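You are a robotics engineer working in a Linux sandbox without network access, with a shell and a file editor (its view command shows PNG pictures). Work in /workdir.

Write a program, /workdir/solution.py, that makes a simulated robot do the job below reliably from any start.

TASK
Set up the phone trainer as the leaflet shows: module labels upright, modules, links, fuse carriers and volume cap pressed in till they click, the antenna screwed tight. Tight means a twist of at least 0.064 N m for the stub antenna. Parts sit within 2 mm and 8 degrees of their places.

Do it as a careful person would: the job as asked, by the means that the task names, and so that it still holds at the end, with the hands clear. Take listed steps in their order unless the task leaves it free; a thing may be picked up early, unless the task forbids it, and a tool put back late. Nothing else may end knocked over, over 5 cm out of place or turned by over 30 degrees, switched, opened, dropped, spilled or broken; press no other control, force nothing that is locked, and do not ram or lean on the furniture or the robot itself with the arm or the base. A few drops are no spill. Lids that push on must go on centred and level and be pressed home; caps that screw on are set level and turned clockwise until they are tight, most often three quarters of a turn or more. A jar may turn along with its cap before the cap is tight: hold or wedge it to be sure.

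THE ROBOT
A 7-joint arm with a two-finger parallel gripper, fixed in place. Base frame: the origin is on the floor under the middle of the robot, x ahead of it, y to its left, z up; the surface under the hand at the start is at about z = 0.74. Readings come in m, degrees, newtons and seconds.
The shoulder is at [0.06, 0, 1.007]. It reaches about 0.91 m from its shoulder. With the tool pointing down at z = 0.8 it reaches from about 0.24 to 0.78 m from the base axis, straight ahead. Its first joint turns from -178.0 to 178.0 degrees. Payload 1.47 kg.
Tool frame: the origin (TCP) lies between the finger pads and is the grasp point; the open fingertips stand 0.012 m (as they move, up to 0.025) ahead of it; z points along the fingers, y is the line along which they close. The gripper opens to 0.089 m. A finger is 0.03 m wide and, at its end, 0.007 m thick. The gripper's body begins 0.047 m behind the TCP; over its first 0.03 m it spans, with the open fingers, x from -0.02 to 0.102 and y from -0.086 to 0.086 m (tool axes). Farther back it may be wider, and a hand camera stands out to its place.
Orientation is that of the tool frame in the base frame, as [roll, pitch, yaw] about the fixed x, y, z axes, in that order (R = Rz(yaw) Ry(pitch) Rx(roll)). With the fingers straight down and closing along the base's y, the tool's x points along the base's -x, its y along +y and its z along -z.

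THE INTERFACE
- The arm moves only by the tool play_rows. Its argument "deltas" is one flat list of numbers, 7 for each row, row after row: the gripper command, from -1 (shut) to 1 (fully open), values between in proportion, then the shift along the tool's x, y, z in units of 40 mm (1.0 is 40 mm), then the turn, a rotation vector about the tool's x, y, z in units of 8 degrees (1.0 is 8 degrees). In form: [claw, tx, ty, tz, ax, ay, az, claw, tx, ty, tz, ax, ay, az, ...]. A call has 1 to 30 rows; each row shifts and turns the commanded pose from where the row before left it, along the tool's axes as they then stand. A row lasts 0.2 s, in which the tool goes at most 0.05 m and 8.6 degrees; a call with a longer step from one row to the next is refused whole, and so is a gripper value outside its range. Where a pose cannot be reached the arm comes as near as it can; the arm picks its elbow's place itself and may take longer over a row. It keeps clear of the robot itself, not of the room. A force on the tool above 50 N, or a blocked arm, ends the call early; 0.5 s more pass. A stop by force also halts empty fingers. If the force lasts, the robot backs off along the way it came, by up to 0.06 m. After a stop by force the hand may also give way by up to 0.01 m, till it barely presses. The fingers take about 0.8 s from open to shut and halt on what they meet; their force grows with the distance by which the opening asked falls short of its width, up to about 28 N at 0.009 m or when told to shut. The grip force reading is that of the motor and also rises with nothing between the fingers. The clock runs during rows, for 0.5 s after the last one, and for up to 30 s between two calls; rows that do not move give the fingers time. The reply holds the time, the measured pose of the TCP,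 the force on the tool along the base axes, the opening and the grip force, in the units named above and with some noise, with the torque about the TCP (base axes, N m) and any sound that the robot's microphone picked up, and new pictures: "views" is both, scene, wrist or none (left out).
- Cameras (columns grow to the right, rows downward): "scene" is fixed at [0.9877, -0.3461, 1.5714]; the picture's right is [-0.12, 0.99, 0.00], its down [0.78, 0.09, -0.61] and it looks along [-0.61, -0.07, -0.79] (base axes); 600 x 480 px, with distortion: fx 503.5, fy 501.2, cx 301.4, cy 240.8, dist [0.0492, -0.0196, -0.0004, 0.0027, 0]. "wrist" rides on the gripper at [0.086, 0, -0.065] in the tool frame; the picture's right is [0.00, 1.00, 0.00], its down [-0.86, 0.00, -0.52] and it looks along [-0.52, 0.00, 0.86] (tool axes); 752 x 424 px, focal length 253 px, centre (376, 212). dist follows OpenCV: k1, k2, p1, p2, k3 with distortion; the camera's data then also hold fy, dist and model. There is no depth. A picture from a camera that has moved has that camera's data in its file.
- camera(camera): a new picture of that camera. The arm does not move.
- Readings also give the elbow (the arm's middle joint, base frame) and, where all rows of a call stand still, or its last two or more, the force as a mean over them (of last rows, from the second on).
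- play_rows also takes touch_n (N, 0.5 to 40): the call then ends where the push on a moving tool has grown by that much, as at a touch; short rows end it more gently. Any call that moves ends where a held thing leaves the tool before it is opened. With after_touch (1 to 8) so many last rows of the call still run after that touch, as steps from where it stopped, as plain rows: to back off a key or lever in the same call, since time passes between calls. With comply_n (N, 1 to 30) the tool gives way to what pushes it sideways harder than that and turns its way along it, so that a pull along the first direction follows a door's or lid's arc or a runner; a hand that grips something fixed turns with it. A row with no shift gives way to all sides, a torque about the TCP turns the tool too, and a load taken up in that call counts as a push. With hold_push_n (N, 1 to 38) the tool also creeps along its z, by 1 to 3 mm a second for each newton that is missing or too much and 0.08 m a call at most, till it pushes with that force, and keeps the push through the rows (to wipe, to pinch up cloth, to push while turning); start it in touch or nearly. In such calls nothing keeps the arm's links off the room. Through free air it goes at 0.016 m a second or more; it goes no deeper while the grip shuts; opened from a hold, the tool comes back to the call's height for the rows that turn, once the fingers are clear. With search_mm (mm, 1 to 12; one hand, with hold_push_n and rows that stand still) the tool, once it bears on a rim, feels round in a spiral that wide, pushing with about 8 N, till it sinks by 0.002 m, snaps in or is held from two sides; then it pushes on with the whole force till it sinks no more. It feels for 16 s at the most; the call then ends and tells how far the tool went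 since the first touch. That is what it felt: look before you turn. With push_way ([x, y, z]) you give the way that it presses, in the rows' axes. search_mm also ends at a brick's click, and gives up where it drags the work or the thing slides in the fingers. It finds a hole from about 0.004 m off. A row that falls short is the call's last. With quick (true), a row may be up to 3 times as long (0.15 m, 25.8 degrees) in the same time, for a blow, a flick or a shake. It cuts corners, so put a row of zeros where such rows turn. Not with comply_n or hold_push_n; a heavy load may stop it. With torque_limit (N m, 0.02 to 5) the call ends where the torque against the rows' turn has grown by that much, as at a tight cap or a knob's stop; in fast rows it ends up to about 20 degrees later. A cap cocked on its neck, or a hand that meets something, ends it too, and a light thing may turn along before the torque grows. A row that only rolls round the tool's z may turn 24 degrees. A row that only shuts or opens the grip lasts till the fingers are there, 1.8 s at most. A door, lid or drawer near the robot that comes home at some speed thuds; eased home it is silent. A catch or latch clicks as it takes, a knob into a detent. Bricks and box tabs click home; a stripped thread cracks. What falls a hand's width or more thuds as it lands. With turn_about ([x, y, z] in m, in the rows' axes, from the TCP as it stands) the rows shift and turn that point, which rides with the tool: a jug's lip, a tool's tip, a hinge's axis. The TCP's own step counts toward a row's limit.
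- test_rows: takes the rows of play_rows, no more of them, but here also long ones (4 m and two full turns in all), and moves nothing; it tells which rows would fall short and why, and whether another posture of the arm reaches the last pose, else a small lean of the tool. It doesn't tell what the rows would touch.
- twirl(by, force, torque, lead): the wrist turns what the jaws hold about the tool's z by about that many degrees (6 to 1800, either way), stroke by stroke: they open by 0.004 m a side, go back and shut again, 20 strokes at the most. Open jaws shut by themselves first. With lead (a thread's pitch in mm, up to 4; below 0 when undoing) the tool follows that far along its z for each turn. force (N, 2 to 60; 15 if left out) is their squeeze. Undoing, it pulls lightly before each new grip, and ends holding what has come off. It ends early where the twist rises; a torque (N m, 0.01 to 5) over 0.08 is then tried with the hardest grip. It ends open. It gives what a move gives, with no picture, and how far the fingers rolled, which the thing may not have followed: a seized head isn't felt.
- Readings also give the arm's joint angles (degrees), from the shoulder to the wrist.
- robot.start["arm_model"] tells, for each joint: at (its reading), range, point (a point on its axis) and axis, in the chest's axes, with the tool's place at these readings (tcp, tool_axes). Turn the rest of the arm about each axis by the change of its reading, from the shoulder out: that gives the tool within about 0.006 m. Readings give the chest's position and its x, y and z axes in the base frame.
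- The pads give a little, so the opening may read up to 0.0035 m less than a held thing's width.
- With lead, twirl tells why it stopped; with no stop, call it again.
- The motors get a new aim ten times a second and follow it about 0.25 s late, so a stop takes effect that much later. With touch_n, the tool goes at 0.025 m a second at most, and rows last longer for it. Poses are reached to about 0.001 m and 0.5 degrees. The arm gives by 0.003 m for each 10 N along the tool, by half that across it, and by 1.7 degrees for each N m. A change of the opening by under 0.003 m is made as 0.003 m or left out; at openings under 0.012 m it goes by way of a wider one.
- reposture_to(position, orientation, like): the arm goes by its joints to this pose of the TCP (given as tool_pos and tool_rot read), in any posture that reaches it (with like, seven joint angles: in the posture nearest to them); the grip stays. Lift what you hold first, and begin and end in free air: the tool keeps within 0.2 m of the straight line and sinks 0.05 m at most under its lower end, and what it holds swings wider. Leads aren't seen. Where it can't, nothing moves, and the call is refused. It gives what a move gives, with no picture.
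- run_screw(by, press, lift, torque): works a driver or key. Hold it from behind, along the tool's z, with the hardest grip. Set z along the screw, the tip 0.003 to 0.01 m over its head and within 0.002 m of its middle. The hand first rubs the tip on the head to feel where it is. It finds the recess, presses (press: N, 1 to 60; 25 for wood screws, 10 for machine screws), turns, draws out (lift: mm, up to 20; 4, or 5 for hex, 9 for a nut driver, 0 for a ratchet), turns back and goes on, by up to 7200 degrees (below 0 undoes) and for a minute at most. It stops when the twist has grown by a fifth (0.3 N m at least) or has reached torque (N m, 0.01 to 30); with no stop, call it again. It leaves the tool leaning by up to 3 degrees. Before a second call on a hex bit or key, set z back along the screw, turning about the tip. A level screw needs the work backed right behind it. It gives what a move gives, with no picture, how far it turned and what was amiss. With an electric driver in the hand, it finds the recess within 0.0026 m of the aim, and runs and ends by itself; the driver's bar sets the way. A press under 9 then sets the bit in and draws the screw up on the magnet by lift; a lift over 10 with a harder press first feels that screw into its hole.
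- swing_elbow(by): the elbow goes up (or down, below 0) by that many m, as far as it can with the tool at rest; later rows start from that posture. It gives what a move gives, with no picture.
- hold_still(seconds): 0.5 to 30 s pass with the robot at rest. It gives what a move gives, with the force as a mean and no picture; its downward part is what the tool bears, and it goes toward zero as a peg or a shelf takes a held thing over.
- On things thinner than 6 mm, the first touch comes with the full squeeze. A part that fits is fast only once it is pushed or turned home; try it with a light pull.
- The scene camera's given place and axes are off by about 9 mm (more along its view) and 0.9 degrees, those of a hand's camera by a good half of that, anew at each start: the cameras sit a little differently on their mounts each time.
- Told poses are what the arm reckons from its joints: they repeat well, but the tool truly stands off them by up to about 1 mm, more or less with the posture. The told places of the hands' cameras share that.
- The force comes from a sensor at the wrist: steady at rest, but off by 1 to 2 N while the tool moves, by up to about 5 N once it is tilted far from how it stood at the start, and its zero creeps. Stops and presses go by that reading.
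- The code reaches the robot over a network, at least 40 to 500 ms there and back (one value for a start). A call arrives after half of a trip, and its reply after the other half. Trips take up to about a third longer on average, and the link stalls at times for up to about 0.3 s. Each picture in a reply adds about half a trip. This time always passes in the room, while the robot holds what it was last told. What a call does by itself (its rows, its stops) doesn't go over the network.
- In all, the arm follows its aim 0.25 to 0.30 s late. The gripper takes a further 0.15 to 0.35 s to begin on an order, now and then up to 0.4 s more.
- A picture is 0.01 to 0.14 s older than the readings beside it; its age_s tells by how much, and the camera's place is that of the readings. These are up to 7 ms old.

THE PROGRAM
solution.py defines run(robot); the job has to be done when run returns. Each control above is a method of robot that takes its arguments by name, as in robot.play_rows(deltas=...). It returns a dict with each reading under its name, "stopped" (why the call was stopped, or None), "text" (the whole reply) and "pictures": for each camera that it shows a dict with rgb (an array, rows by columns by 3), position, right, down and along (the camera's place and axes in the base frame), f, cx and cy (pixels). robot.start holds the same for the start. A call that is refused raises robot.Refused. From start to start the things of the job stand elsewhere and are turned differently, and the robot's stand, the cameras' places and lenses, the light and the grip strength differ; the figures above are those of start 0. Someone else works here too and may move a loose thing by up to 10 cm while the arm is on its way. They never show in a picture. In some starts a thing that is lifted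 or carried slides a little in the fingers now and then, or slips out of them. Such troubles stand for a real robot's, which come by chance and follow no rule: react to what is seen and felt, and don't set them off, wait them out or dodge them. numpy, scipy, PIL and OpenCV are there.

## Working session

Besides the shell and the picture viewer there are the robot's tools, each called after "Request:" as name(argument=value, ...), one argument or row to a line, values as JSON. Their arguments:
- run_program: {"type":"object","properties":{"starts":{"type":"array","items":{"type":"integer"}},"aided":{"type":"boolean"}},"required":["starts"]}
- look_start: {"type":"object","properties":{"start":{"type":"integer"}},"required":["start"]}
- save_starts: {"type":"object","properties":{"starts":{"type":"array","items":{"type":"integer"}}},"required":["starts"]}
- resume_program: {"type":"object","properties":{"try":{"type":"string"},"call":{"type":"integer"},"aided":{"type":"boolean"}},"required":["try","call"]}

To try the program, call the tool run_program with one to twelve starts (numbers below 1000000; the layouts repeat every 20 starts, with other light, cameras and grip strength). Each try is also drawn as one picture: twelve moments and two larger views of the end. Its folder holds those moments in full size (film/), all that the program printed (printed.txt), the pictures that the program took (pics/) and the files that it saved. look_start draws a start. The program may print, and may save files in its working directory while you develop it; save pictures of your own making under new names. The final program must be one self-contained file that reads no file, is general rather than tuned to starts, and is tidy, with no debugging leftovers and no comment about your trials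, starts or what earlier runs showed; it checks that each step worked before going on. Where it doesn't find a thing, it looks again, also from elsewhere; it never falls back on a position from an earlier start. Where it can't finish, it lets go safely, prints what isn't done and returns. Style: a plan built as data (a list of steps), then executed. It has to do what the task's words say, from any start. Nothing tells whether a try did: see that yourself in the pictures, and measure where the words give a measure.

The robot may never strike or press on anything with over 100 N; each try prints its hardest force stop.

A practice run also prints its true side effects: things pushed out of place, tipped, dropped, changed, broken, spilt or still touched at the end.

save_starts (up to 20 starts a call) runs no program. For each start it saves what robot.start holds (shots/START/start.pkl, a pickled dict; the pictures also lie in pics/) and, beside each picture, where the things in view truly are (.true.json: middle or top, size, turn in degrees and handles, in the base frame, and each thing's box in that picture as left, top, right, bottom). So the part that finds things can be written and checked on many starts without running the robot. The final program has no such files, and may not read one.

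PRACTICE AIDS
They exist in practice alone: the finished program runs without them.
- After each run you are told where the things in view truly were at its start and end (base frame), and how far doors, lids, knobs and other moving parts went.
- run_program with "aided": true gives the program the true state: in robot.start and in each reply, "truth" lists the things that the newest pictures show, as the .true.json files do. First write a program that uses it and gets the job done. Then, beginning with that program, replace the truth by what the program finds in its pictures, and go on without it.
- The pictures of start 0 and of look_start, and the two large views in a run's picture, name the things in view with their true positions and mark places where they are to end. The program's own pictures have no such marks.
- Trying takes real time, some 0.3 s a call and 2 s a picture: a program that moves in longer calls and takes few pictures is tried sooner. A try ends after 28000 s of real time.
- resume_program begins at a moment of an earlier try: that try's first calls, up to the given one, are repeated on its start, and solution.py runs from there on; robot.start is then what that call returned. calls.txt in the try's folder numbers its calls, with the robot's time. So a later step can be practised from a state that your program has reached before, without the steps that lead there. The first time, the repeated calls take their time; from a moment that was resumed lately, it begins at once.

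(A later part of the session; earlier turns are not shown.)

View /workdir/dev/a.png

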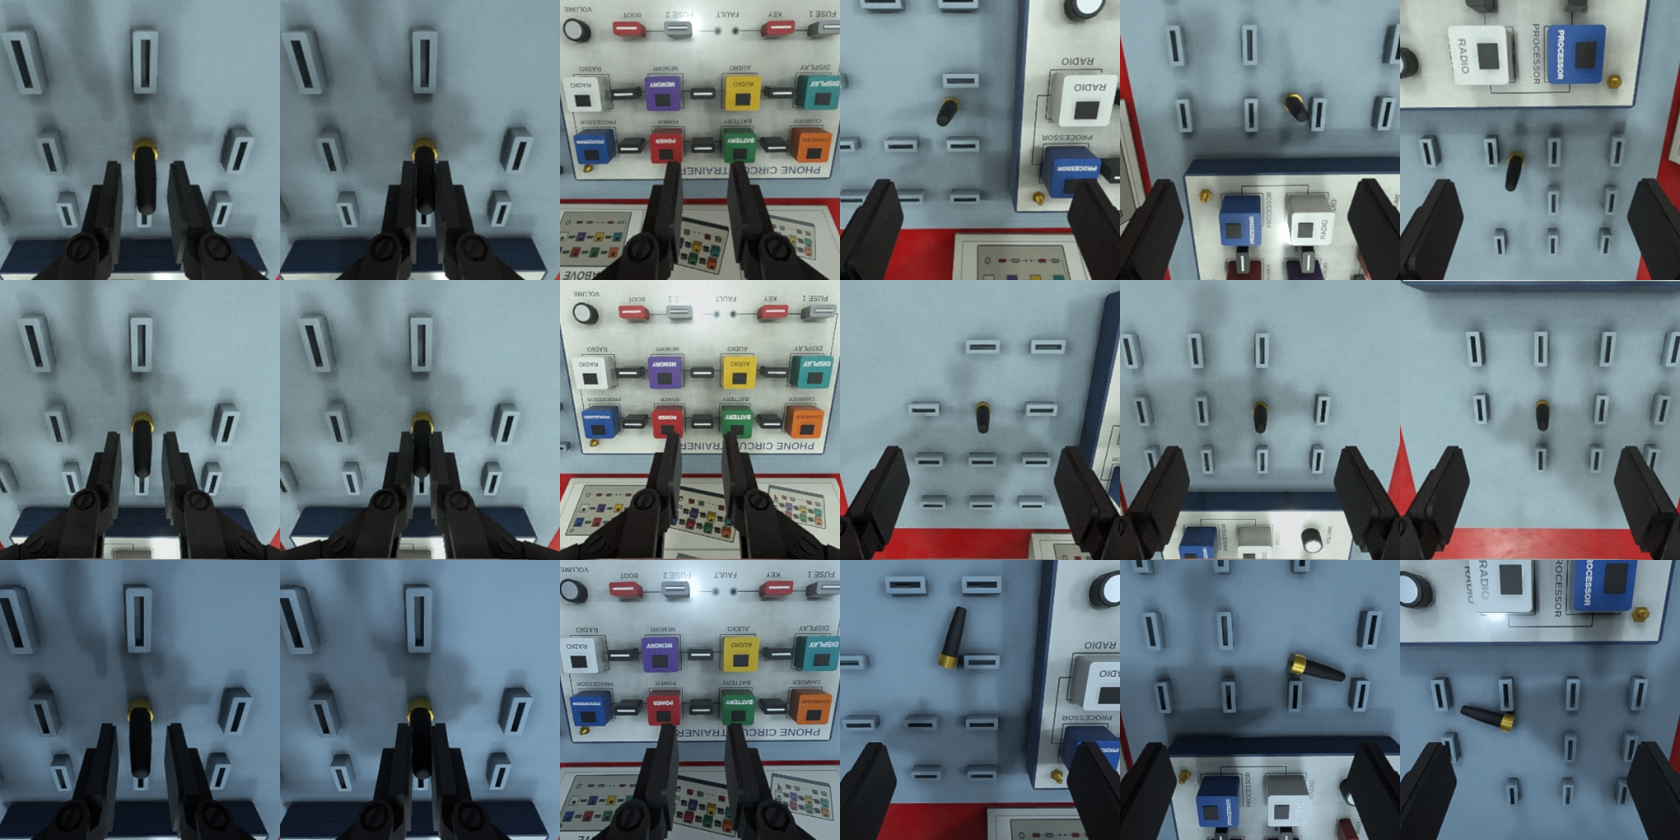

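Request:
run_program(
  starts=[36,42,60,61,62,63,64,65,66,67,68,69],
)

```text
start 36: the program ran to its end; ended at 1053 s after 579 calls; force stops 2, the hardest at 50 N; side effects: none; picture: runs/034_start36/film.png
truly, at the start (base frame, m): phone trainer panel middle [0.414, -0.484, 0.764], turned 45.0 degrees; orange charger module middle [0.214, -0.67, 0.762], turned 45.0 degrees; green battery module middle [0.067, -0.704, 0.762], turned 45.0 degrees; red power module middle [0.226, -0.771, 0.762], turned 45.0 degrees; blue processor module middle [0.158, -0.613, 0.762], turned 45.0 degrees; teal display module middle [0.169, -0.715, 0.762], turned 45.0 degrees; yellow audio module middle [0.271, -0.726, 0.762], turned 45.0 degrees; purple memory module middle [0.112, -0.658, 0.762], turned 45.0 degrees; white radio module middle [0.124, -0.76, 0.762], turned 45.0 degrees; black bridging link middle [0.486, -0.25, 0.761], turned 45.0 degrees; black bridging link middle [0.571, -0.165, 0.761], turned 45.0 degrees; black bridging link middle [0.572, -0.251, 0.761], turned 45.0 degrees; black bridging link middle [0.614, -0.209, 0.761], turned 45.0 degrees; black bridging link middle [0.573, -0.337, 0.761], turned 45.0 degrees; black bridging link middle [0.66, -0.339, 0.761], turned 45.0 degrees; red bridging link middle [0.528, -0.207, 0.761], turned 45.0 degrees
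truly, at the end (base frame, m): phone trainer panel middle [0.414, -0.484, 0.764], turned 45.0 degrees; orange charger module middle [0.281, -0.529, 0.781], turned 45.0 degrees; green battery module middle [0.34, -0.47, 0.781], turned 45.0 degrees; red power module middle [0.4, -0.411, 0.781], turned 45.0 degrees; blue processor module middle [0.459, -0.351, 0.78], turned 45.0 degrees; teal display module middle [0.325, -0.573, 0.781], turned 45.0 degrees; yellow audio module middle [0.384, -0.514, 0.781], turned 45.0 degrees; purple memory module middle [0.444, -0.454, 0.78], turned 45.0 degrees; white radio module middle [0.503, -0.395, 0.781], turned 45.0 degrees; black bridging link middle [0.37, -0.44, 0.78], turned 45.0 degrees; black bridging link middle [0.473, -0.425, 0.78], turned 46.0 degrees; black bridging link middle [0.429, -0.381, 0.78], turned 45.0 degrees; black bridging link middle [0.414, -0.484, 0.78], turned 45.0 degrees; black bridging link middle [0.311, -0.5, 0.78], turned 44.0 degrees; black bridging link middle [0.354, -0.544, 0.78], turned 45.0 degrees; red bridging link middle [0.511, -0.477, 0.78], turned 45.0 degrees

start 42: the program ran to its end; ended at 1204 s after 561 calls; force stops 2, the hardest at 50 N; side effects: none; picture: runs/034_start42/film.png
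truly, at the start (base frame, m): phone trainer panel middle [0.417, -0.495, 0.764], turned 44.0 degrees; orange charger module middle [0.216, -0.678, 0.762], turned 44.0 degrees; green battery module middle [0.069, -0.711, 0.762], turned 44.0 degrees; red power module middle [0.226, -0.78, 0.762], turned 44.0 degrees; blue processor module middle [0.16, -0.621, 0.762], turned 44.0 degrees; teal display module middle [0.17, -0.723, 0.762], turned 44.0 degrees; yellow audio module middle [0.272, -0.735, 0.762], turned 44.0 degrees; purple memory module middle [0.114, -0.666, 0.762], turned 44.0 degrees; white radio module middle [0.125, -0.768, 0.762], turned 44.0 degrees; black bridging link middle [0.491, -0.26, 0.761], turned 44.0 degrees; black bridging link middle [0.577, -0.176, 0.761], turned 44.0 degrees; black bridging link middle [0.578, -0.263, 0.761], turned 44.0 degrees; black bridging link middle [0.62, -0.221, 0.761], turned 44.0 degrees; black bridging link middle [0.578, -0.349, 0.761], turned 44.0 degrees; black bridging link middle [0.664, -0.351, 0.761], turned 44.0 degrees; red bridging link middle [0.534, -0.218, 0.761], turned 44.0 degrees
truly, at the end (base frame, m): phone trainer panel middle [0.417, -0.494, 0.764], turned 45.0 degrees; orange charger module middle [0.284, -0.539, 0.78], turned 45.0 degrees; green battery module middle [0.343, -0.48, 0.781], turned 45.0 degrees; red power module middle [0.403, -0.421, 0.781], turned 45.0 degrees; blue processor module middle [0.463, -0.362, 0.781], turned 45.0 degrees; teal display module middle [0.327, -0.583, 0.781], turned 45.0 degrees; yellow audio module middle [0.387, -0.524, 0.781], turned 45.0 degrees; purple memory module middle [0.447, -0.465, 0.781], turned 45.0 degrees; white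 radio module middle [0.506, -0.406, 0.781], turned 45.0 degrees; black bridging link middle [0.373, -0.45, 0.78], turned 45.0 degrees; black bridging link middle [0.476, -0.435, 0.78], turned 44.0 degrees; black bridging link middle [0.433, -0.391, 0.78], turned 45.0 degrees; black bridging link middle [0.417, -0.494, 0.78], turned 45.0 degrees; black bridging link middle [0.313, -0.509, 0.78], turned 44.0 degrees; black bridging link middle [0.357, -0.553, 0.78], turned 45.0 degrees; red bridging link middle [0.514, -0.488, 0.78], turned 45.0 degrees

start 60: the program ran to its end; ended at 1231 s after 586 calls; force stops 0; side effects: none; picture: runs/034_start60/film.png
truly, at the start (base frame, m): phone trainer panel middle [0.423, -0.492, 0.764], turned 46.0 degrees; orange charger module middle [0.226, -0.68, 0.762], turned 46.0 degrees; green battery module middle [0.079, -0.716, 0.762], turned 46.0 degrees; red power module middle [0.239, -0.781, 0.762], turned 46.0 degrees; blue processor module middle [0.168, -0.624, 0.762], turned 46.0 degrees; teal display module middle [0.181, -0.726, 0.762], turned 46.0 degrees; yellow audio module middle [0.283, -0.736, 0.762], turned 46.0 degrees; purple memory module middle [0.124, -0.67, 0.762], turned 46.0 degrees; white radio module middle [0.137, -0.772, 0.762], turned 46.0 degrees; black bridging link middle [0.491, -0.256, 0.761], turned 46.0 degrees; black bridging link middle [0.575, -0.17, 0.761], turned 46.0 degrees; black bridging link middle [0.578, -0.256, 0.761], turned 46.0 degrees; black bridging link middle [0.619, -0.213, 0.761], turned 46.0 degrees; black bridging link middle [0.58, -0.342, 0.761], turned 46.0 degrees; black bridging link middle [0.667, -0.343, 0.761], turned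 46.0 degrees; red bridging link middle [0.533, -0.213, 0.761], turned 46.0 degrees
truly, at the end (base frame, m): phone trainer panel middle [0.423, -0.492, 0.764], turned 46.0 degrees; orange charger module middle [0.291, -0.539, 0.781], turned 46.0 degrees; green battery module middle [0.349, -0.479, 0.78], turned 46.0 degrees; red power module middle [0.408, -0.418, 0.781], turned 46.0 degrees; blue processor module middle [0.466, -0.358, 0.78], turned 46.0 degrees; teal display module middle [0.335, -0.582, 0.781], turned 46.0 degrees; yellow audio module middle [0.393, -0.522, 0.781], turned 46.0 degrees; purple memory module middle [0.452, -0.462, 0.781], turned 46.0 degrees; white radio module middle [0.51, -0.401, 0.781], turned 46.0 degrees; black bridging link middle [0.378, -0.449, 0.78], turned 45.0 degrees; black bridging link middle [0.481, -0.432, 0.78], turned 47.0 degrees; black bridging link middle [0.437, -0.388, 0.78], turned 46.0 degrees; black bridging link middle [0.423, -0.492, 0.78], turned 46.0 degrees; black bridging link middle [0.32, -0.509, 0.78], turned 47.0 degrees; black bridging link middle [0.364, -0.552, 0.78], turned 47.0 degrees; red bridging link middle [0.52, -0.483, 0.78], turned 46.0 degrees

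start 61: the program ran to its end; ended at 1099 s after 598 calls; force stops 0; side effects: none; picture: runs/034_start61/film.png
truly, at the start (base frame, m): phone trainer panel middle [0.414, -0.484, 0.764], turned 45.0 degrees; orange charger module middle [0.214, -0.67, 0.762], turned 45.0 degrees; green battery module middle [0.067, -0.704, 0.762], turned 45.0 degrees; red power module middle [0.226, -0.771, 0.762], turned 45.0 degrees; blue processor module middle [0.158, -0.613, 0.762], turned 45.0 degrees; teal display module middle [0.169, -0.715, 0.762], turned 45.0 degrees; yellow audio module middle [0.271, -0.726, 0.762], turned 45.0 degrees; purple memory module middle [0.112, -0.658, 0.762], turned 45.0 degrees; white radio module middle [0.124, -0.76, 0.762], turned 45.0 degrees; black bridging link middle [0.486, -0.25, 0.761], turned 45.0 degrees; black bridging link middle [0.571, -0.165, 0.761], turned 45.0 degrees; black bridging link middle [0.572, -0.251, 0.761], turned 45.0 degrees; black bridging link middle [0.614, -0.209, 0.761], turned 45.0 degrees; black bridging link middle [0.573, -0.337, 0.761], turned 45.0 degrees; black bridging link middle [0.66, -0.339, 0.761], turned 45.0 degrees; red bridging link middle [0.528, -0.207, 0.761], turned 45.0 degrees
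truly, at the end (base frame, m): phone trainer panel middle [0.414, -0.484, 0.764], turned 45.0 degrees; orange charger module middle [0.281, -0.529, 0.781], turned 45.0 degrees; green battery module middle [0.34, -0.47, 0.781], turned 45.0 degrees; red power module middle [0.399, -0.41, 0.781], turned 45.0 degrees; blue processor module middle [0.458, -0.351, 0.781], turned 45.0 degrees; teal display module middle [0.325, -0.573, 0.781], turned 45.0 degrees; yellow audio module middle [0.384, -0.514, 0.781], turned 45.0 degrees; purple memory module middle [0.443, -0.455, 0.78], turned 45.0 degrees; white radio module middle [0.503, -0.395, 0.781], turned 45.0 degrees; black bridging link middle [0.37, -0.44, 0.78], turned 44.0 degrees; black bridging link middle [0.473, -0.425, 0.78], turned 45.0 degrees; black bridging link middle [0.429, -0.381, 0.78], turned 46.0 degrees; black bridging link middle [0.414, -0.484, 0.78], turned 45.0 degrees; black bridging link middle [0.31, -0.5, 0.78], turned 45.0 degrees; black bridging link middle [0.354, -0.544, 0.78], turned 45.0 degrees; red bridging link middle [0.511, -0.477, 0.78], turned 44.0 degrees
The red module: it met something on the way down.
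The grey fuse carrier: it does not go in.

start 62: the program ran to its end; ended at 999 s after 573 calls; force stops 1, the hardest at 50 N; side effects: none; picture: runs/034_start62/film.png
truly, at the start (base frame, m): phone trainer panel middle [0.417, -0.495, 0.764], turned 44.0 degrees; orange charger module middle [0.216, -0.678, 0.762], turned 44.0 degrees; green battery module middle [0.069, -0.711, 0.762], turned 44.0 degrees; red power module middle [0.226, -0.78, 0.762], turned 44.0 degrees; blue processor module middle [0.16, -0.621, 0.762], turned 44.0 degrees; teal display module middle [0.17, -0.723, 0.762], turned 44.0 degrees; yellow audio module middle [0.272, -0.735, 0.762], turned 44.0 degrees; purple memory module middle [0.114, -0.666, 0.762], turned 44.0 degrees; white radio module middle [0.125, -0.768, 0.762], turned 44.0 degrees; black bridging link middle [0.491, -0.26, 0.761], turned 44.0 degrees; black bridging link middle [0.577, -0.176, 0.761], turned 44.0 degrees; black bridging link middle [0.578, -0.263, 0.761], turned 44.0 degrees; black bridging link middle [0.62, -0.221, 0.761], turned 44.0 degrees; black bridging link middle [0.578, -0.349, 0.761], turned 44.0 degrees; black bridging link middle [0.664, -0.351, 0.761], turned 44.0 degrees; red bridging link middle [0.534, -0.218, 0.761], turned 44.0 degrees
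truly, at the end (base frame, m): phone trainer panel middle [0.416, -0.494, 0.764], turned 45.0 degrees; orange charger module middle [0.283, -0.539, 0.78], turned 45.0 degrees; green battery module middle [0.342, -0.48, 0.781], turned 45.0 degrees; red power module middle [0.402, -0.42, 0.781], turned 45.0 degrees; blue processor module middle [0.461, -0.361, 0.78], turned 45.0 degrees; teal display module middle [0.327, -0.583, 0.781], turned 45.0 degrees; yellow audio module middle [0.386, -0.524, 0.781], turned 45.0 degrees; purple memory module middle [0.446, -0.464, 0.78], turned 45.0 degrees; white radio module middle [0.505, -0.405, 0.781], turned 45.0 degrees; black bridging link middle [0.372, -0.45, 0.78], turned 44.0 degrees; black bridging link middle [0.475, -0.434, 0.78], turned 45.0 degrees; black bridging link middle [0.431, -0.391, 0.78], turned 44.0 degrees; black bridging link middle [0.416, -0.494, 0.78], turned 45.0 degrees; black bridging link middle [0.313, -0.509, 0.78], turned 44.0 degrees; black bridging link middle [0.356, -0.553, 0.78], turned 45.0 degrees; red bridging link middle [0.513, -0.487, 0.78], turned 44.0 degrees

start 63: the program ran to its end; ended at 1028 s after 589 calls; force stops 3, the hardest at 50 N; side effects: none; picture: runs/034_start63/film.png
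truly, at the start (base frame, m): phone trainer panel middle [0.414, -0.484, 0.764], turned 45.0 degrees; orange charger module middle [0.214, -0.67, 0.762], turned 45.0 degrees; green battery module middle [0.067, -0.704, 0.762], turned 45.0 degrees; red power module middle [0.226, -0.771, 0.762], turned 45.0 degrees; blue processor module middle [0.158, -0.613, 0.762], turned 45.0 degrees; teal display module middle [0.169, -0.715, 0.762], turned 45.0 degrees; yellow audio module middle [0.271, -0.726, 0.762], turned 45.0 degrees; purple memory module middle [0.112, -0.658, 0.762], turned 45.0 degrees; white radio module middle [0.124, -0.76, 0.762], turned 45.0 degrees; black bridging link middle [0.486, -0.25, 0.761], turned 45.0 degrees; black bridging link middle [0.571, -0.165, 0.761], turned 45.0 degrees; black bridging link middle [0.572, -0.251, 0.761], turned 45.0 degrees; black bridging link middle [0.614, -0.209, 0.761], turned 45.0 degrees; black bridging link middle [0.573, -0.337, 0.761], turned 45.0 degrees; black bridging link middle [0.66, -0.339, 0.761], turned 45.0 degrees; red bridging link middle [0.528, -0.207, 0.761], turned 45.0 degrees
truly, at the end (base frame, m): phone trainer panel middle [0.414, -0.484, 0.764], turned 45.0 degrees; orange charger module middle [0.281, -0.53, 0.781], turned 45.0 degrees; green battery module middle [0.34, -0.47, 0.781], turned 45.0 degrees; red power module middle [0.399, -0.411, 0.781], turned 45.0 degrees; blue processor module middle [0.458, -0.351, 0.781], turned 45.0 degrees; teal display module middle [0.325, -0.573, 0.781], turned 45.0 degrees; yellow audio module middle [0.384, -0.514, 0.781], turned 45.0 degrees; purple memory module middle [0.443, -0.454, 0.781], turned 45.0 degrees; white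 radio module middle [0.502, -0.395, 0.781], turned 45.0 degrees; black bridging link middle [0.37, -0.44, 0.78], turned 45.0 degrees; black bridging link middle [0.473, -0.425, 0.78], turned 45.0 degrees; black bridging link middle [0.429, -0.381, 0.78], turned 45.0 degrees; black bridging link middle [0.414, -0.484, 0.78], turned 45.0 degrees; black bridging link middle [0.31, -0.5, 0.78], turned 46.0 degrees; black bridging link middle [0.354, -0.544, 0.78], turned 45.0 degrees; red bridging link middle [0.511, -0.477, 0.78], turned 45.0 degrees

start 64: the program ran to its end; ended at 964 s after 551 calls; force stops 2, the hardest at 50 N; side effects: none; picture: runs/034_start64/film.png
truly, at the start (base frame, m): phone trainer panel middle [0.414, -0.484, 0.764], turned 45.0 degrees; orange charger module middle [0.214, -0.67, 0.762], turned 45.0 degrees; green battery module middle [0.067, -0.704, 0.762], turned 45.0 degrees; red power module middle [0.226, -0.771, 0.762], turned 45.0 degrees; blue processor module middle [0.158, -0.613, 0.762], turned 45.0 degrees; teal display module middle [0.169, -0.715, 0.762], turned 45.0 degrees; yellow audio module middle [0.271, -0.726, 0.762], turned 45.0 degrees; purple memory module middle [0.112, -0.658, 0.762], turned 45.0 degrees; white radio module middle [0.124, -0.76, 0.762], turned 45.0 degrees; black bridging link middle [0.486, -0.25, 0.761], turned 45.0 degrees; black bridging link middle [0.571, -0.165, 0.761], turned 45.0 degrees; black bridging link middle [0.572, -0.251, 0.761], turned 45.0 degrees; black bridging link middle [0.614, -0.209, 0.761], turned 45.0 degrees; black bridging link middle [0.573, -0.337, 0.761], turned 45.0 degrees; black bridging link middle [0.66, -0.339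, 0.761], turned 45.0 degrees; red bridging link middle [0.528, -0.207, 0.761], turned 45.0 degrees
truly, at the end (base frame, m): phone trainer panel middle [0.414, -0.484, 0.764], turned 45.0 degrees; orange charger module middle [0.281, -0.529, 0.781], turned 45.0 degrees; green battery module middle [0.34, -0.47, 0.781], turned 45.0 degrees; red power module middle [0.399, -0.411, 0.781], turned 45.0 degrees; blue processor module middle [0.459, -0.351, 0.781], turned 45.0 degrees; teal display module middle [0.325, -0.573, 0.781], turned 45.0 degrees; yellow audio module middle [0.384, -0.514, 0.781], turned 45.0 degrees; purple memory module middle [0.443, -0.454, 0.781], turned 45.0 degrees; white radio module middle [0.502, -0.395, 0.781], turned 45.0 degrees; black bridging link middle [0.37, -0.44, 0.78], turned 45.0 degrees; black bridging link middle [0.473, -0.425, 0.78], turned 45.0 degrees; black bridging link middle [0.429, -0.381, 0.78], turned 45.0 degrees; black bridging link middle [0.414, -0.484, 0.78], turned 45.0 degrees; black bridging link middle [0.31, -0.5, 0.78], turned 45.0 degrees; black bridging link middle [0.354, -0.544, 0.78], turned 46.0 degrees; red bridging link middle [0.511, -0.477, 0.78], turned 44.0 degrees

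start 65: the program ran to its end; ended at 1039 s after 610 calls; force stops 0; side effects: none; picture: runs/034_start65/film.png
truly, at the start (base frame, m): phone trainer panel middle [0.414, -0.484, 0.764], turned 45.0 degrees; orange charger module middle [0.214, -0.67, 0.762], turned 45.0 degrees; green battery module middle [0.067, -0.704, 0.762], turned 45.0 degrees; red power module middle [0.226, -0.771, 0.762], turned 45.0 degrees; blue processor module middle [0.158, -0.613, 0.762], turned 45.0 degrees; teal display module middle [0.169, -0.715, 0.762], turned 45.0 degrees; yellow audio module middle [0.271, -0.726, 0.762], turned 45.0 degrees; purple memory module middle [0.112, -0.658, 0.762], turned 45.0 degrees; white radio module middle [0.124, -0.76, 0.762], turned 45.0 degrees; black bridging link middle [0.486, -0.25, 0.761], turned 45.0 degrees; black bridging link middle [0.571, -0.165, 0.761], turned 45.0 degrees; black bridging link middle [0.572, -0.251, 0.761], turned 45.0 degrees; black bridging link middle [0.614, -0.209, 0.761], turned 45.0 degrees; black bridging link middle [0.573, -0.337, 0.761], turned 45.0 degrees; black bridging link middle [0.66, -0.339, 0.761], turned 45.0 degrees; red bridging link middle [0.528, -0.207, 0.761], turned 45.0 degrees
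truly, at the end (base frame, m): phone trainer panel middle [0.414, -0.484, 0.764], turned 45.0 degrees; orange charger module middle [0.281, -0.529, 0.781], turned 45.0 degrees; green battery module middle [0.34, -0.47, 0.781], turned 45.0 degrees; red power module middle [0.4, -0.41, 0.781], turned 45.0 degrees; blue processor module middle [0.459, -0.351, 0.781], turned 45.0 degrees; teal display module middle [0.325, -0.573, 0.781], turned 45.0 degrees; yellow audio module middle [0.384, -0.514, 0.781], turned 45.0 degrees; purple memory module middle [0.443, -0.454, 0.78], turned 45.0 degrees; white radio module middle [0.503, -0.395, 0.78], turned 45.0 degrees; black bridging link middle [0.37, -0.44, 0.78], turned 44.0 degrees; black bridging link middle [0.473, -0.425, 0.78], turned 45.0 degrees; black bridging link middle [0.429, -0.381, 0.78], turned 45.0 degrees; black bridging link middle [0.414, -0.484, 0.78], turned 45.0 degrees; black bridging link middle [0.31, -0.5, 0.78], turned 45.0 degrees; black bridging link middle [0.354, -0.544, 0.78], turned 45.0 degrees; red bridging link middle [0.511, -0.477, 0.78], turned 45.0 degrees
The black antenna: it does not go over its stud.

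start 66: the program ran to its end; ended at 1300 s after 622 calls; force stops 1, the hardest at 50 N; side effects: none; picture: runs/034_start66/film.png
truly, at the start (base frame, m): phone trainer panel middle [0.422, -0.496, 0.764], turned 44.0 degrees; orange charger module middle [0.221, -0.679, 0.762], turned 44.0 degrees; green battery module middle [0.074, -0.712, 0.762], turned 44.0 degrees; red power module middle [0.232, -0.781, 0.762], turned 44.0 degrees; blue processor module middle [0.165, -0.622, 0.762], turned 44.0 degrees; teal display module middle [0.176, -0.724, 0.762], turned 44.0 degrees; yellow audio module middle [0.277, -0.736, 0.762], turned 44.0 degrees; purple memory module middle [0.12, -0.667, 0.762], turned 44.0 degrees; white radio module middle [0.13, -0.769, 0.762], turned 44.0 degrees; black bridging link middle [0.497, -0.262, 0.761], turned 44.0 degrees; black bridging link middle [0.582, -0.178, 0.761], turned 44.0 degrees; black bridging link middle [0.583, -0.264, 0.761], turned 44.0 degrees; black bridging link middle [0.626, -0.222, 0.761], turned 44.0 degrees; black bridging link middle [0.584, -0.35, 0.761], turned 44.0 degrees; black bridging link middle [0.67, -0.353, 0.761], turned 44.0 degrees; red bridging link middle [0.54, -0.22, 0.761], turned 44.0 degrees
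truly, at the end (base frame, m): phone trainer panel middle [0.423, -0.496, 0.764], turned 44.0 degrees; orange charger module middle [0.289, -0.539, 0.781], turned 44.0 degrees; green battery module middle [0.349, -0.481, 0.781], turned 44.0 degrees; red power module middle [0.409, -0.422, 0.781], turned 44.0 degrees; blue processor module middle [0.469, -0.363, 0.781], turned 44.0 degrees; teal display module middle [0.333, -0.584, 0.781], turned 44.0 degrees; yellow audio module middle [0.393, -0.525, 0.781], turned 44.0 degrees; purple memory module middle [0.453, -0.466, 0.78], turned 44.0 degrees; white radio module middle [0.513, -0.407, 0.781], turned 44.0 degrees; black bridging link middle [0.379, -0.451, 0.78], turned 45.0 degrees; black bridging link middle [0.483, -0.437, 0.78], turned 44.0 degrees; black bridging link middle [0.439, -0.393, 0.78], turned 45.0 degrees; black bridging link middle [0.423, -0.496, 0.78], turned 45.0 degrees; black bridging link middle [0.319, -0.51, 0.78], turned 45.0 degrees; black bridging link middle [0.363, -0.554, 0.78], turned 44.0 degrees; red bridging link middle [0.52, -0.49, 0.78], turned 45.0 degrees
The grey fuse carrier: it does not go in.

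start 67: the program ran to its end; ended at 1048 s after 557 calls; force stops 1, the hardest at 50 N; side effects: none; picture: runs/034_start67/film.png
truly, at the start (base frame, m): phone trainer panel middle [0.419, -0.492, 0.764], turned 45.0 degrees; orange charger module middle [0.221, -0.679, 0.762], turned 45.0 degrees; green battery module middle [0.074, -0.714, 0.762], turned 45.0 degrees; red power module middle [0.233, -0.78, 0.762], turned 45.0 degrees; blue processor module middle [0.164, -0.623, 0.762], turned 45.0 degrees; teal display module middle [0.176, -0.724, 0.762], turned 45.0 degrees; yellow audio module middle [0.278, -0.735, 0.762], turned 45.0 degrees; purple memory module middle [0.119, -0.668, 0.762], turned 45.0 degrees; white radio module middle [0.131, -0.77, 0.762], turned 45.0 degrees; black bridging link middle [0.489, -0.256, 0.761], turned 45.0 degrees; black bridging link middle [0.573, -0.171, 0.761], turned 45.0 degrees; black bridging link middle [0.575, -0.257, 0.761], turned 45.0 degrees; black bridging link middle [0.618, -0.214, 0.761], turned 45.0 degrees; black bridging link middle [0.578, -0.343, 0.761], turned 45.0 degrees; black bridging link middle [0.664, -0.344, 0.761], turned 45.0 degrees; red bridging link middle [0.531, -0.214, 0.761], turned 45.0 degrees
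truly, at the end (base frame, m): phone trainer panel middle [0.419, -0.492, 0.764], turned 45.0 degrees; orange charger module middle [0.287, -0.538, 0.781], turned 45.0 degrees; green battery module middle [0.345, -0.478, 0.781], turned 45.0 degrees; red power module middle [0.404, -0.418, 0.781], turned 45.0 degrees; blue processor module middle [0.463, -0.358, 0.78], turned 45.0 degrees; teal display module middle [0.331, -0.581, 0.781], turned 45.0 degrees; yellow audio module middle [0.39, -0.521, 0.781], turned 45.0 degrees; purple memory module middle [0.448, -0.462, 0.78], turned 45.0 degrees; white radio module middle [0.508, -0.402, 0.781], turned 45.0 degrees; black bridging link middle [0.375, -0.448, 0.78], turned 45.0 degrees; black bridging link middle [0.478, -0.432, 0.78], turned 46.0 degrees; black bridging link middle [0.434, -0.388, 0.78], turned 45.0 degrees; black bridging link middle [0.419, -0.492, 0.78], turned 45.0 degrees; black bridging link middle [0.316, -0.508, 0.78], turned 46.0 degrees; black bridging link middle [0.36, -0.551, 0.78], turned 46.0 degrees; red bridging link middle [0.517, -0.484, 0.78], turned 45.0 degrees

start 68: the program ran to its end; ended at 1014 s after 592 calls; force stops 0; side effects: none; picture: runs/034_start68/film.png
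truly, at the start (base frame, m): phone trainer panel middle [0.415, -0.498, 0.764], turned 45.0 degrees; orange charger module middle [0.215, -0.682, 0.762], turned 45.0 degrees; green battery module middle [0.067, -0.715, 0.762], turned 45.0 degrees; red power module middle [0.225, -0.784, 0.762], turned 45.0 degrees; blue processor module middle [0.158, -0.625, 0.762], turned 45.0 degrees; teal display module middle [0.169, -0.727, 0.762], turned 45.0 degrees; yellow audio module middle [0.271, -0.739, 0.762], turned 45.0 degrees; purple memory module middle [0.113, -0.67, 0.762], turned 45.0 degrees; white radio module middle [0.124, -0.772, 0.762], turned 45.0 degrees; black bridging link middle [0.489, -0.264, 0.761], turned 45.0 degrees; black bridging link middle [0.574, -0.18, 0.761], turned 45.0 degrees; black bridging link middle [0.575, -0.266, 0.761], turned 45.0 degrees; black bridging link middle [0.618, -0.224, 0.761], turned 45.0 degrees; black bridging link middle [0.576, -0.352, 0.761], turned 45.0 degrees; black bridging link middle [0.662, -0.354, 0.761], turned 45.0 degrees; red bridging link middle [0.532, -0.222, 0.761], turned 45.0 degrees
truly, at the end (base frame, m): phone trainer panel middle [0.415, -0.497, 0.764], turned 45.0 degrees; orange charger module middle [0.282, -0.541, 0.781], turned 45.0 degrees; green battery module middle [0.342, -0.482, 0.781], turned 45.0 degrees; red power module middle [0.401, -0.423, 0.781], turned 45.0 degrees; blue processor module middle [0.461, -0.364, 0.78], turned 45.0 degrees; teal display module middle [0.325, -0.585, 0.781], turned 45.0 degrees; yellow audio module middle [0.385, -0.526, 0.781], turned 45.0 degrees; purple memory module middle [0.445, -0.467, 0.781], turned 45.0 degrees; white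 radio module middle [0.505, -0.408, 0.78], turned 45.0 degrees; black bridging link middle [0.371, -0.453, 0.78], turned 45.0 degrees; black bridging link middle [0.475, -0.438, 0.78], turned 45.0 degrees; black bridging link middle [0.431, -0.394, 0.78], turned 45.0 degrees; black bridging link middle [0.415, -0.497, 0.78], turned 45.0 degrees; black bridging link middle [0.312, -0.512, 0.78], turned 46.0 degrees; black bridging link middle [0.355, -0.556, 0.78], turned 45.0 degrees; red bridging link middle [0.512, -0.49, 0.78], turned 44.0 degrees

start 69: the program ran to its end; ended at 1705 s after 759 calls; force stops 1, the hardest at 50 N; side effects: none; picture: runs/034_start69/film.png
truly, at the start (base frame, m): phone trainer panel middle [0.414, -0.484, 0.764], turned 45.0 degrees; orange charger module middle [0.214, -0.67, 0.762], turned 45.0 degrees; green battery module middle [0.067, -0.704, 0.762], turned 45.0 degrees; red power module middle [0.226, -0.771, 0.762], turned 45.0 degrees; blue processor module middle [0.158, -0.613, 0.762], turned 45.0 degrees; teal display module middle [0.169, -0.715, 0.762], turned 45.0 degrees; yellow audio module middle [0.271, -0.726, 0.762], turned 45.0 degrees; purple memory module middle [0.112, -0.658, 0.762], turned 45.0 degrees; white radio module middle [0.124, -0.76, 0.762], turned 45.0 degrees; black bridging link middle [0.486, -0.25, 0.761], turned 45.0 degrees; black bridging link middle [0.571, -0.165, 0.761], turned 45.0 degrees; black bridging link middle [0.572, -0.251, 0.761], turned 45.0 degrees; black bridging link middle [0.614, -0.209, 0.761], turned 45.0 degrees; black bridging link middle [0.573, -0.337, 0.761], turned 45.0 degrees; black bridging link middle [0.66, -0.339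, 0.761], turned 45.0 degrees; red bridging link middle [0.528, -0.207, 0.761], turned 45.0 degrees
truly, at the end (base frame, m): phone trainer panel middle [0.414, -0.484, 0.764], turned 45.0 degrees; orange charger module middle [0.281, -0.529, 0.781], turned 45.0 degrees; green battery module middle [0.341, -0.47, 0.781], turned 45.0 degrees; red power module middle [0.4, -0.41, 0.78], turned 45.0 degrees; blue processor module middle [0.459, -0.351, 0.781], turned 45.0 degrees; teal display module middle [0.325, -0.573, 0.781], turned 45.0 degrees; yellow audio module middle [0.384, -0.514, 0.781], turned 45.0 degrees; purple memory module middle [0.444, -0.454, 0.781], turned 45.0 degrees; white radio module middle [0.503, -0.395, 0.78], turned 45.0 degrees; black bridging link middle [0.37, -0.44, 0.78], turned 45.0 degrees; black bridging link middle [0.473, -0.425, 0.78], turned 45.0 degrees; black bridging link middle [0.429, -0.381, 0.78], turned 45.0 degrees; black bridging link middle [0.414, -0.484, 0.78], turned 45.0 degrees; black bridging link middle [0.311, -0.5, 0.78], turned 45.0 degrees; black bridging link middle [0.355, -0.544, 0.78], turned 45.0 degrees; red bridging link middle [0.511, -0.477, 0.78], turned 45.0 degrees
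The blue module: it does not go in.
The grey fuse carrier: it does not go in.
The grey fuse carrier: it does not go in.
The grey fuse carrier: it does not go in.
The grey fuse carrier: it does not go in.
```

```bash
cd /workdir && cp solution.py /tmp/solution_034.py && wc -l solution.py && python dev/ends.py 034; ls; cat dev/ends.py
```

```text
1895 solution.py
__pycache__
build.sh
dev
final.sh
mkx.sh
pics
runs
shots
solution.py
src
start0
import sys,glob,cv2,numpy as np,os
ims=[]
for f in sorted(glob.glob('/workdir/runs/%s_*'%sys.argv[1])):
    p=sorted(glob.glob(f+'/pics/*wrist.png'),key=lambda s:int(os.path.basename(s).split('_')[0]))[-1]
    im=cv2.imread(p)[0:300,150:600].copy(); cv2.putText(im,f.split('/')[-1],(5,15),0,.5,(0,0,255),1); ims.append(im)
while len(ims)%4: ims.append(ims[0]*0)
cv2.imwrite('/workdir/dev/a.png',np.vstack([np.hstack(ims[k:k+4]) for k in range(0,len(ims),4)]))
```

View /workdir/dev/a.png

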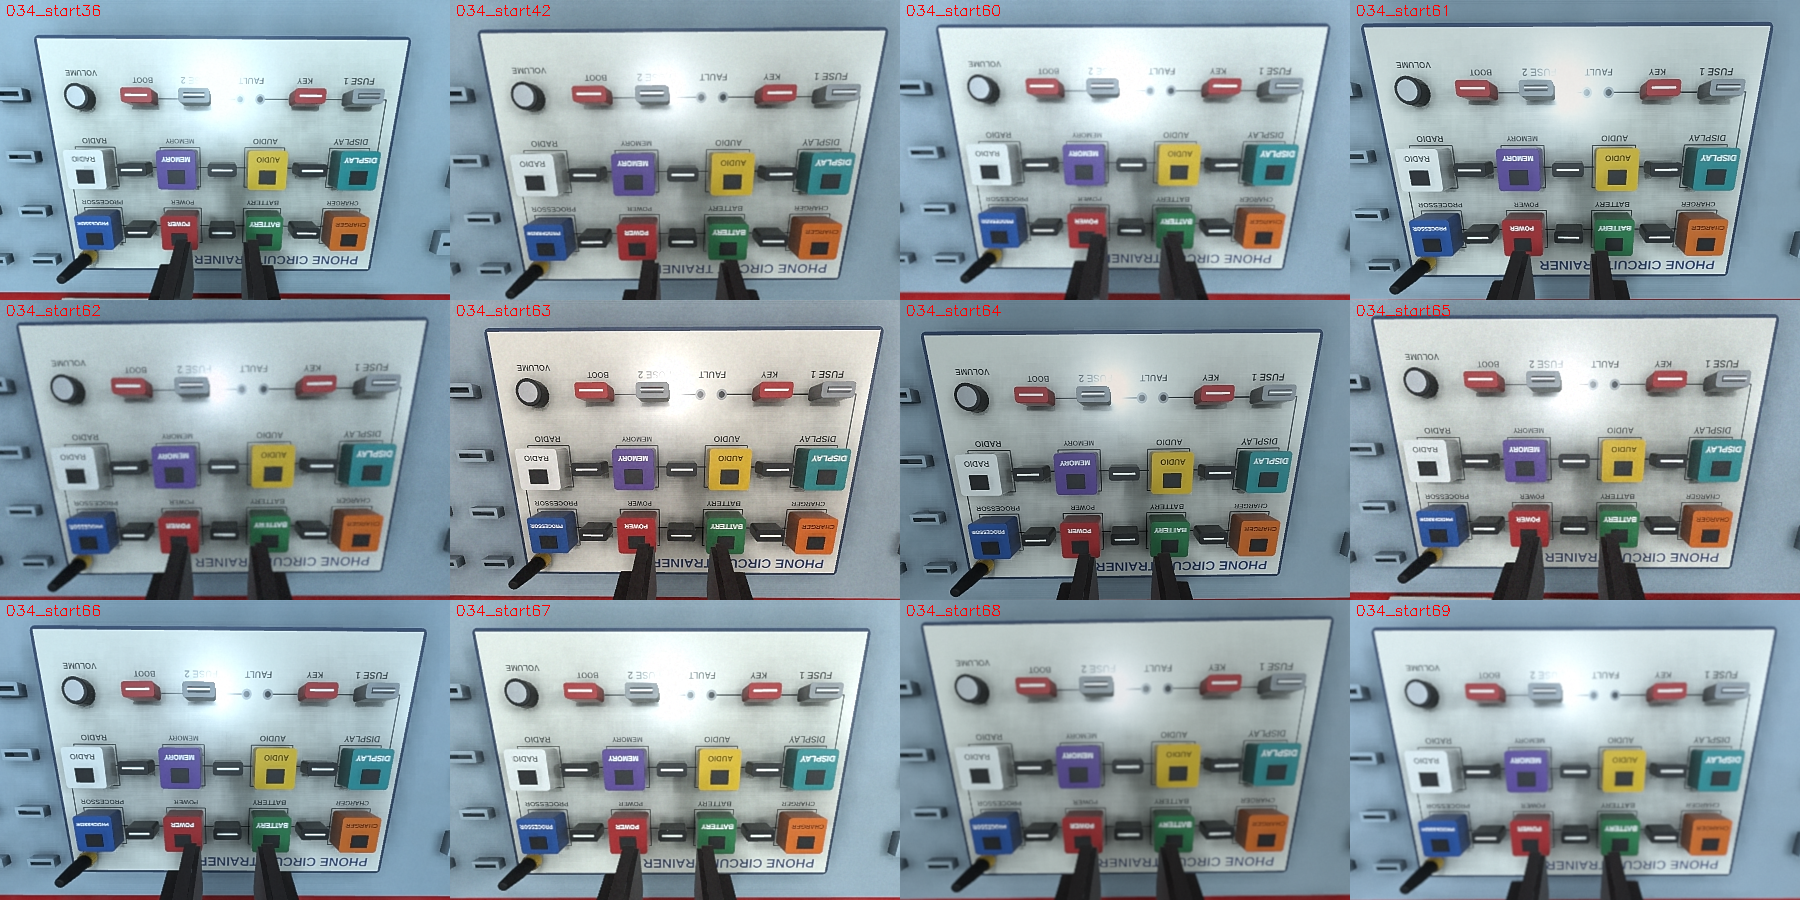

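```bash
cd /workdir && ls runs | tail -15; ls runs/034_start69; cat runs/034_start69/printed.txt | head -60; wc -l src/*; cat dev/t57.py dev/t58.py
```

```text
027_start42
029_start42
030_start42
034_start36
034_start42
034_start60
034_start61
034_start62
034_start63
034_start64
034_start65
034_start66
034_start67
034_start68
034_start69
calls.txt
film
film.png
pics
printed.txt
solution.py
The blue module: it does not go in.
The grey fuse carrier: it does not go in.
The grey fuse carrier: it does not go in.
The grey fuse carrier: it does not go in.
The grey fuse carrier: it does not go in.
   145 src/a_base.py
   178 src/b_shapes.py
   246 src/c_vision.py
   144 src/d_parts.py
   159 src/d_tumbled.py
    83 src/e_chain.py
   136 src/f_arm.py
   230 src/g_bench.py
   147 src/h_hand.py
   149 src/i_righter.py
   293 src/j_fitter.py
    78 src/z_dev.py
  1988 total
__name__='x'
exec(open('/workdir/dev/t50.py').read())
folder=sys.argv[1]; panel=level((.417,-.4945,.774),44.5)
for n in numbers(folder):
    if int(sys.argv[2])<n<int(sys.argv[3]):
        v=View(pic(folder,n)); T=inverse(panel)@v.told; print(n,(T[:3,3]*1e3).round(),T[:3,2].round(2))
import sys
L=open('/workdir/runs/%s/calls.txt'%sys.argv[1]).read().split('\n')
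print(' '.join('%s:%s:%s'%(l.split()[0],l.split()[1],l.split()[3][:4]) for l in L[int(sys.argv[2]):int(sys.argv[3])]))
```

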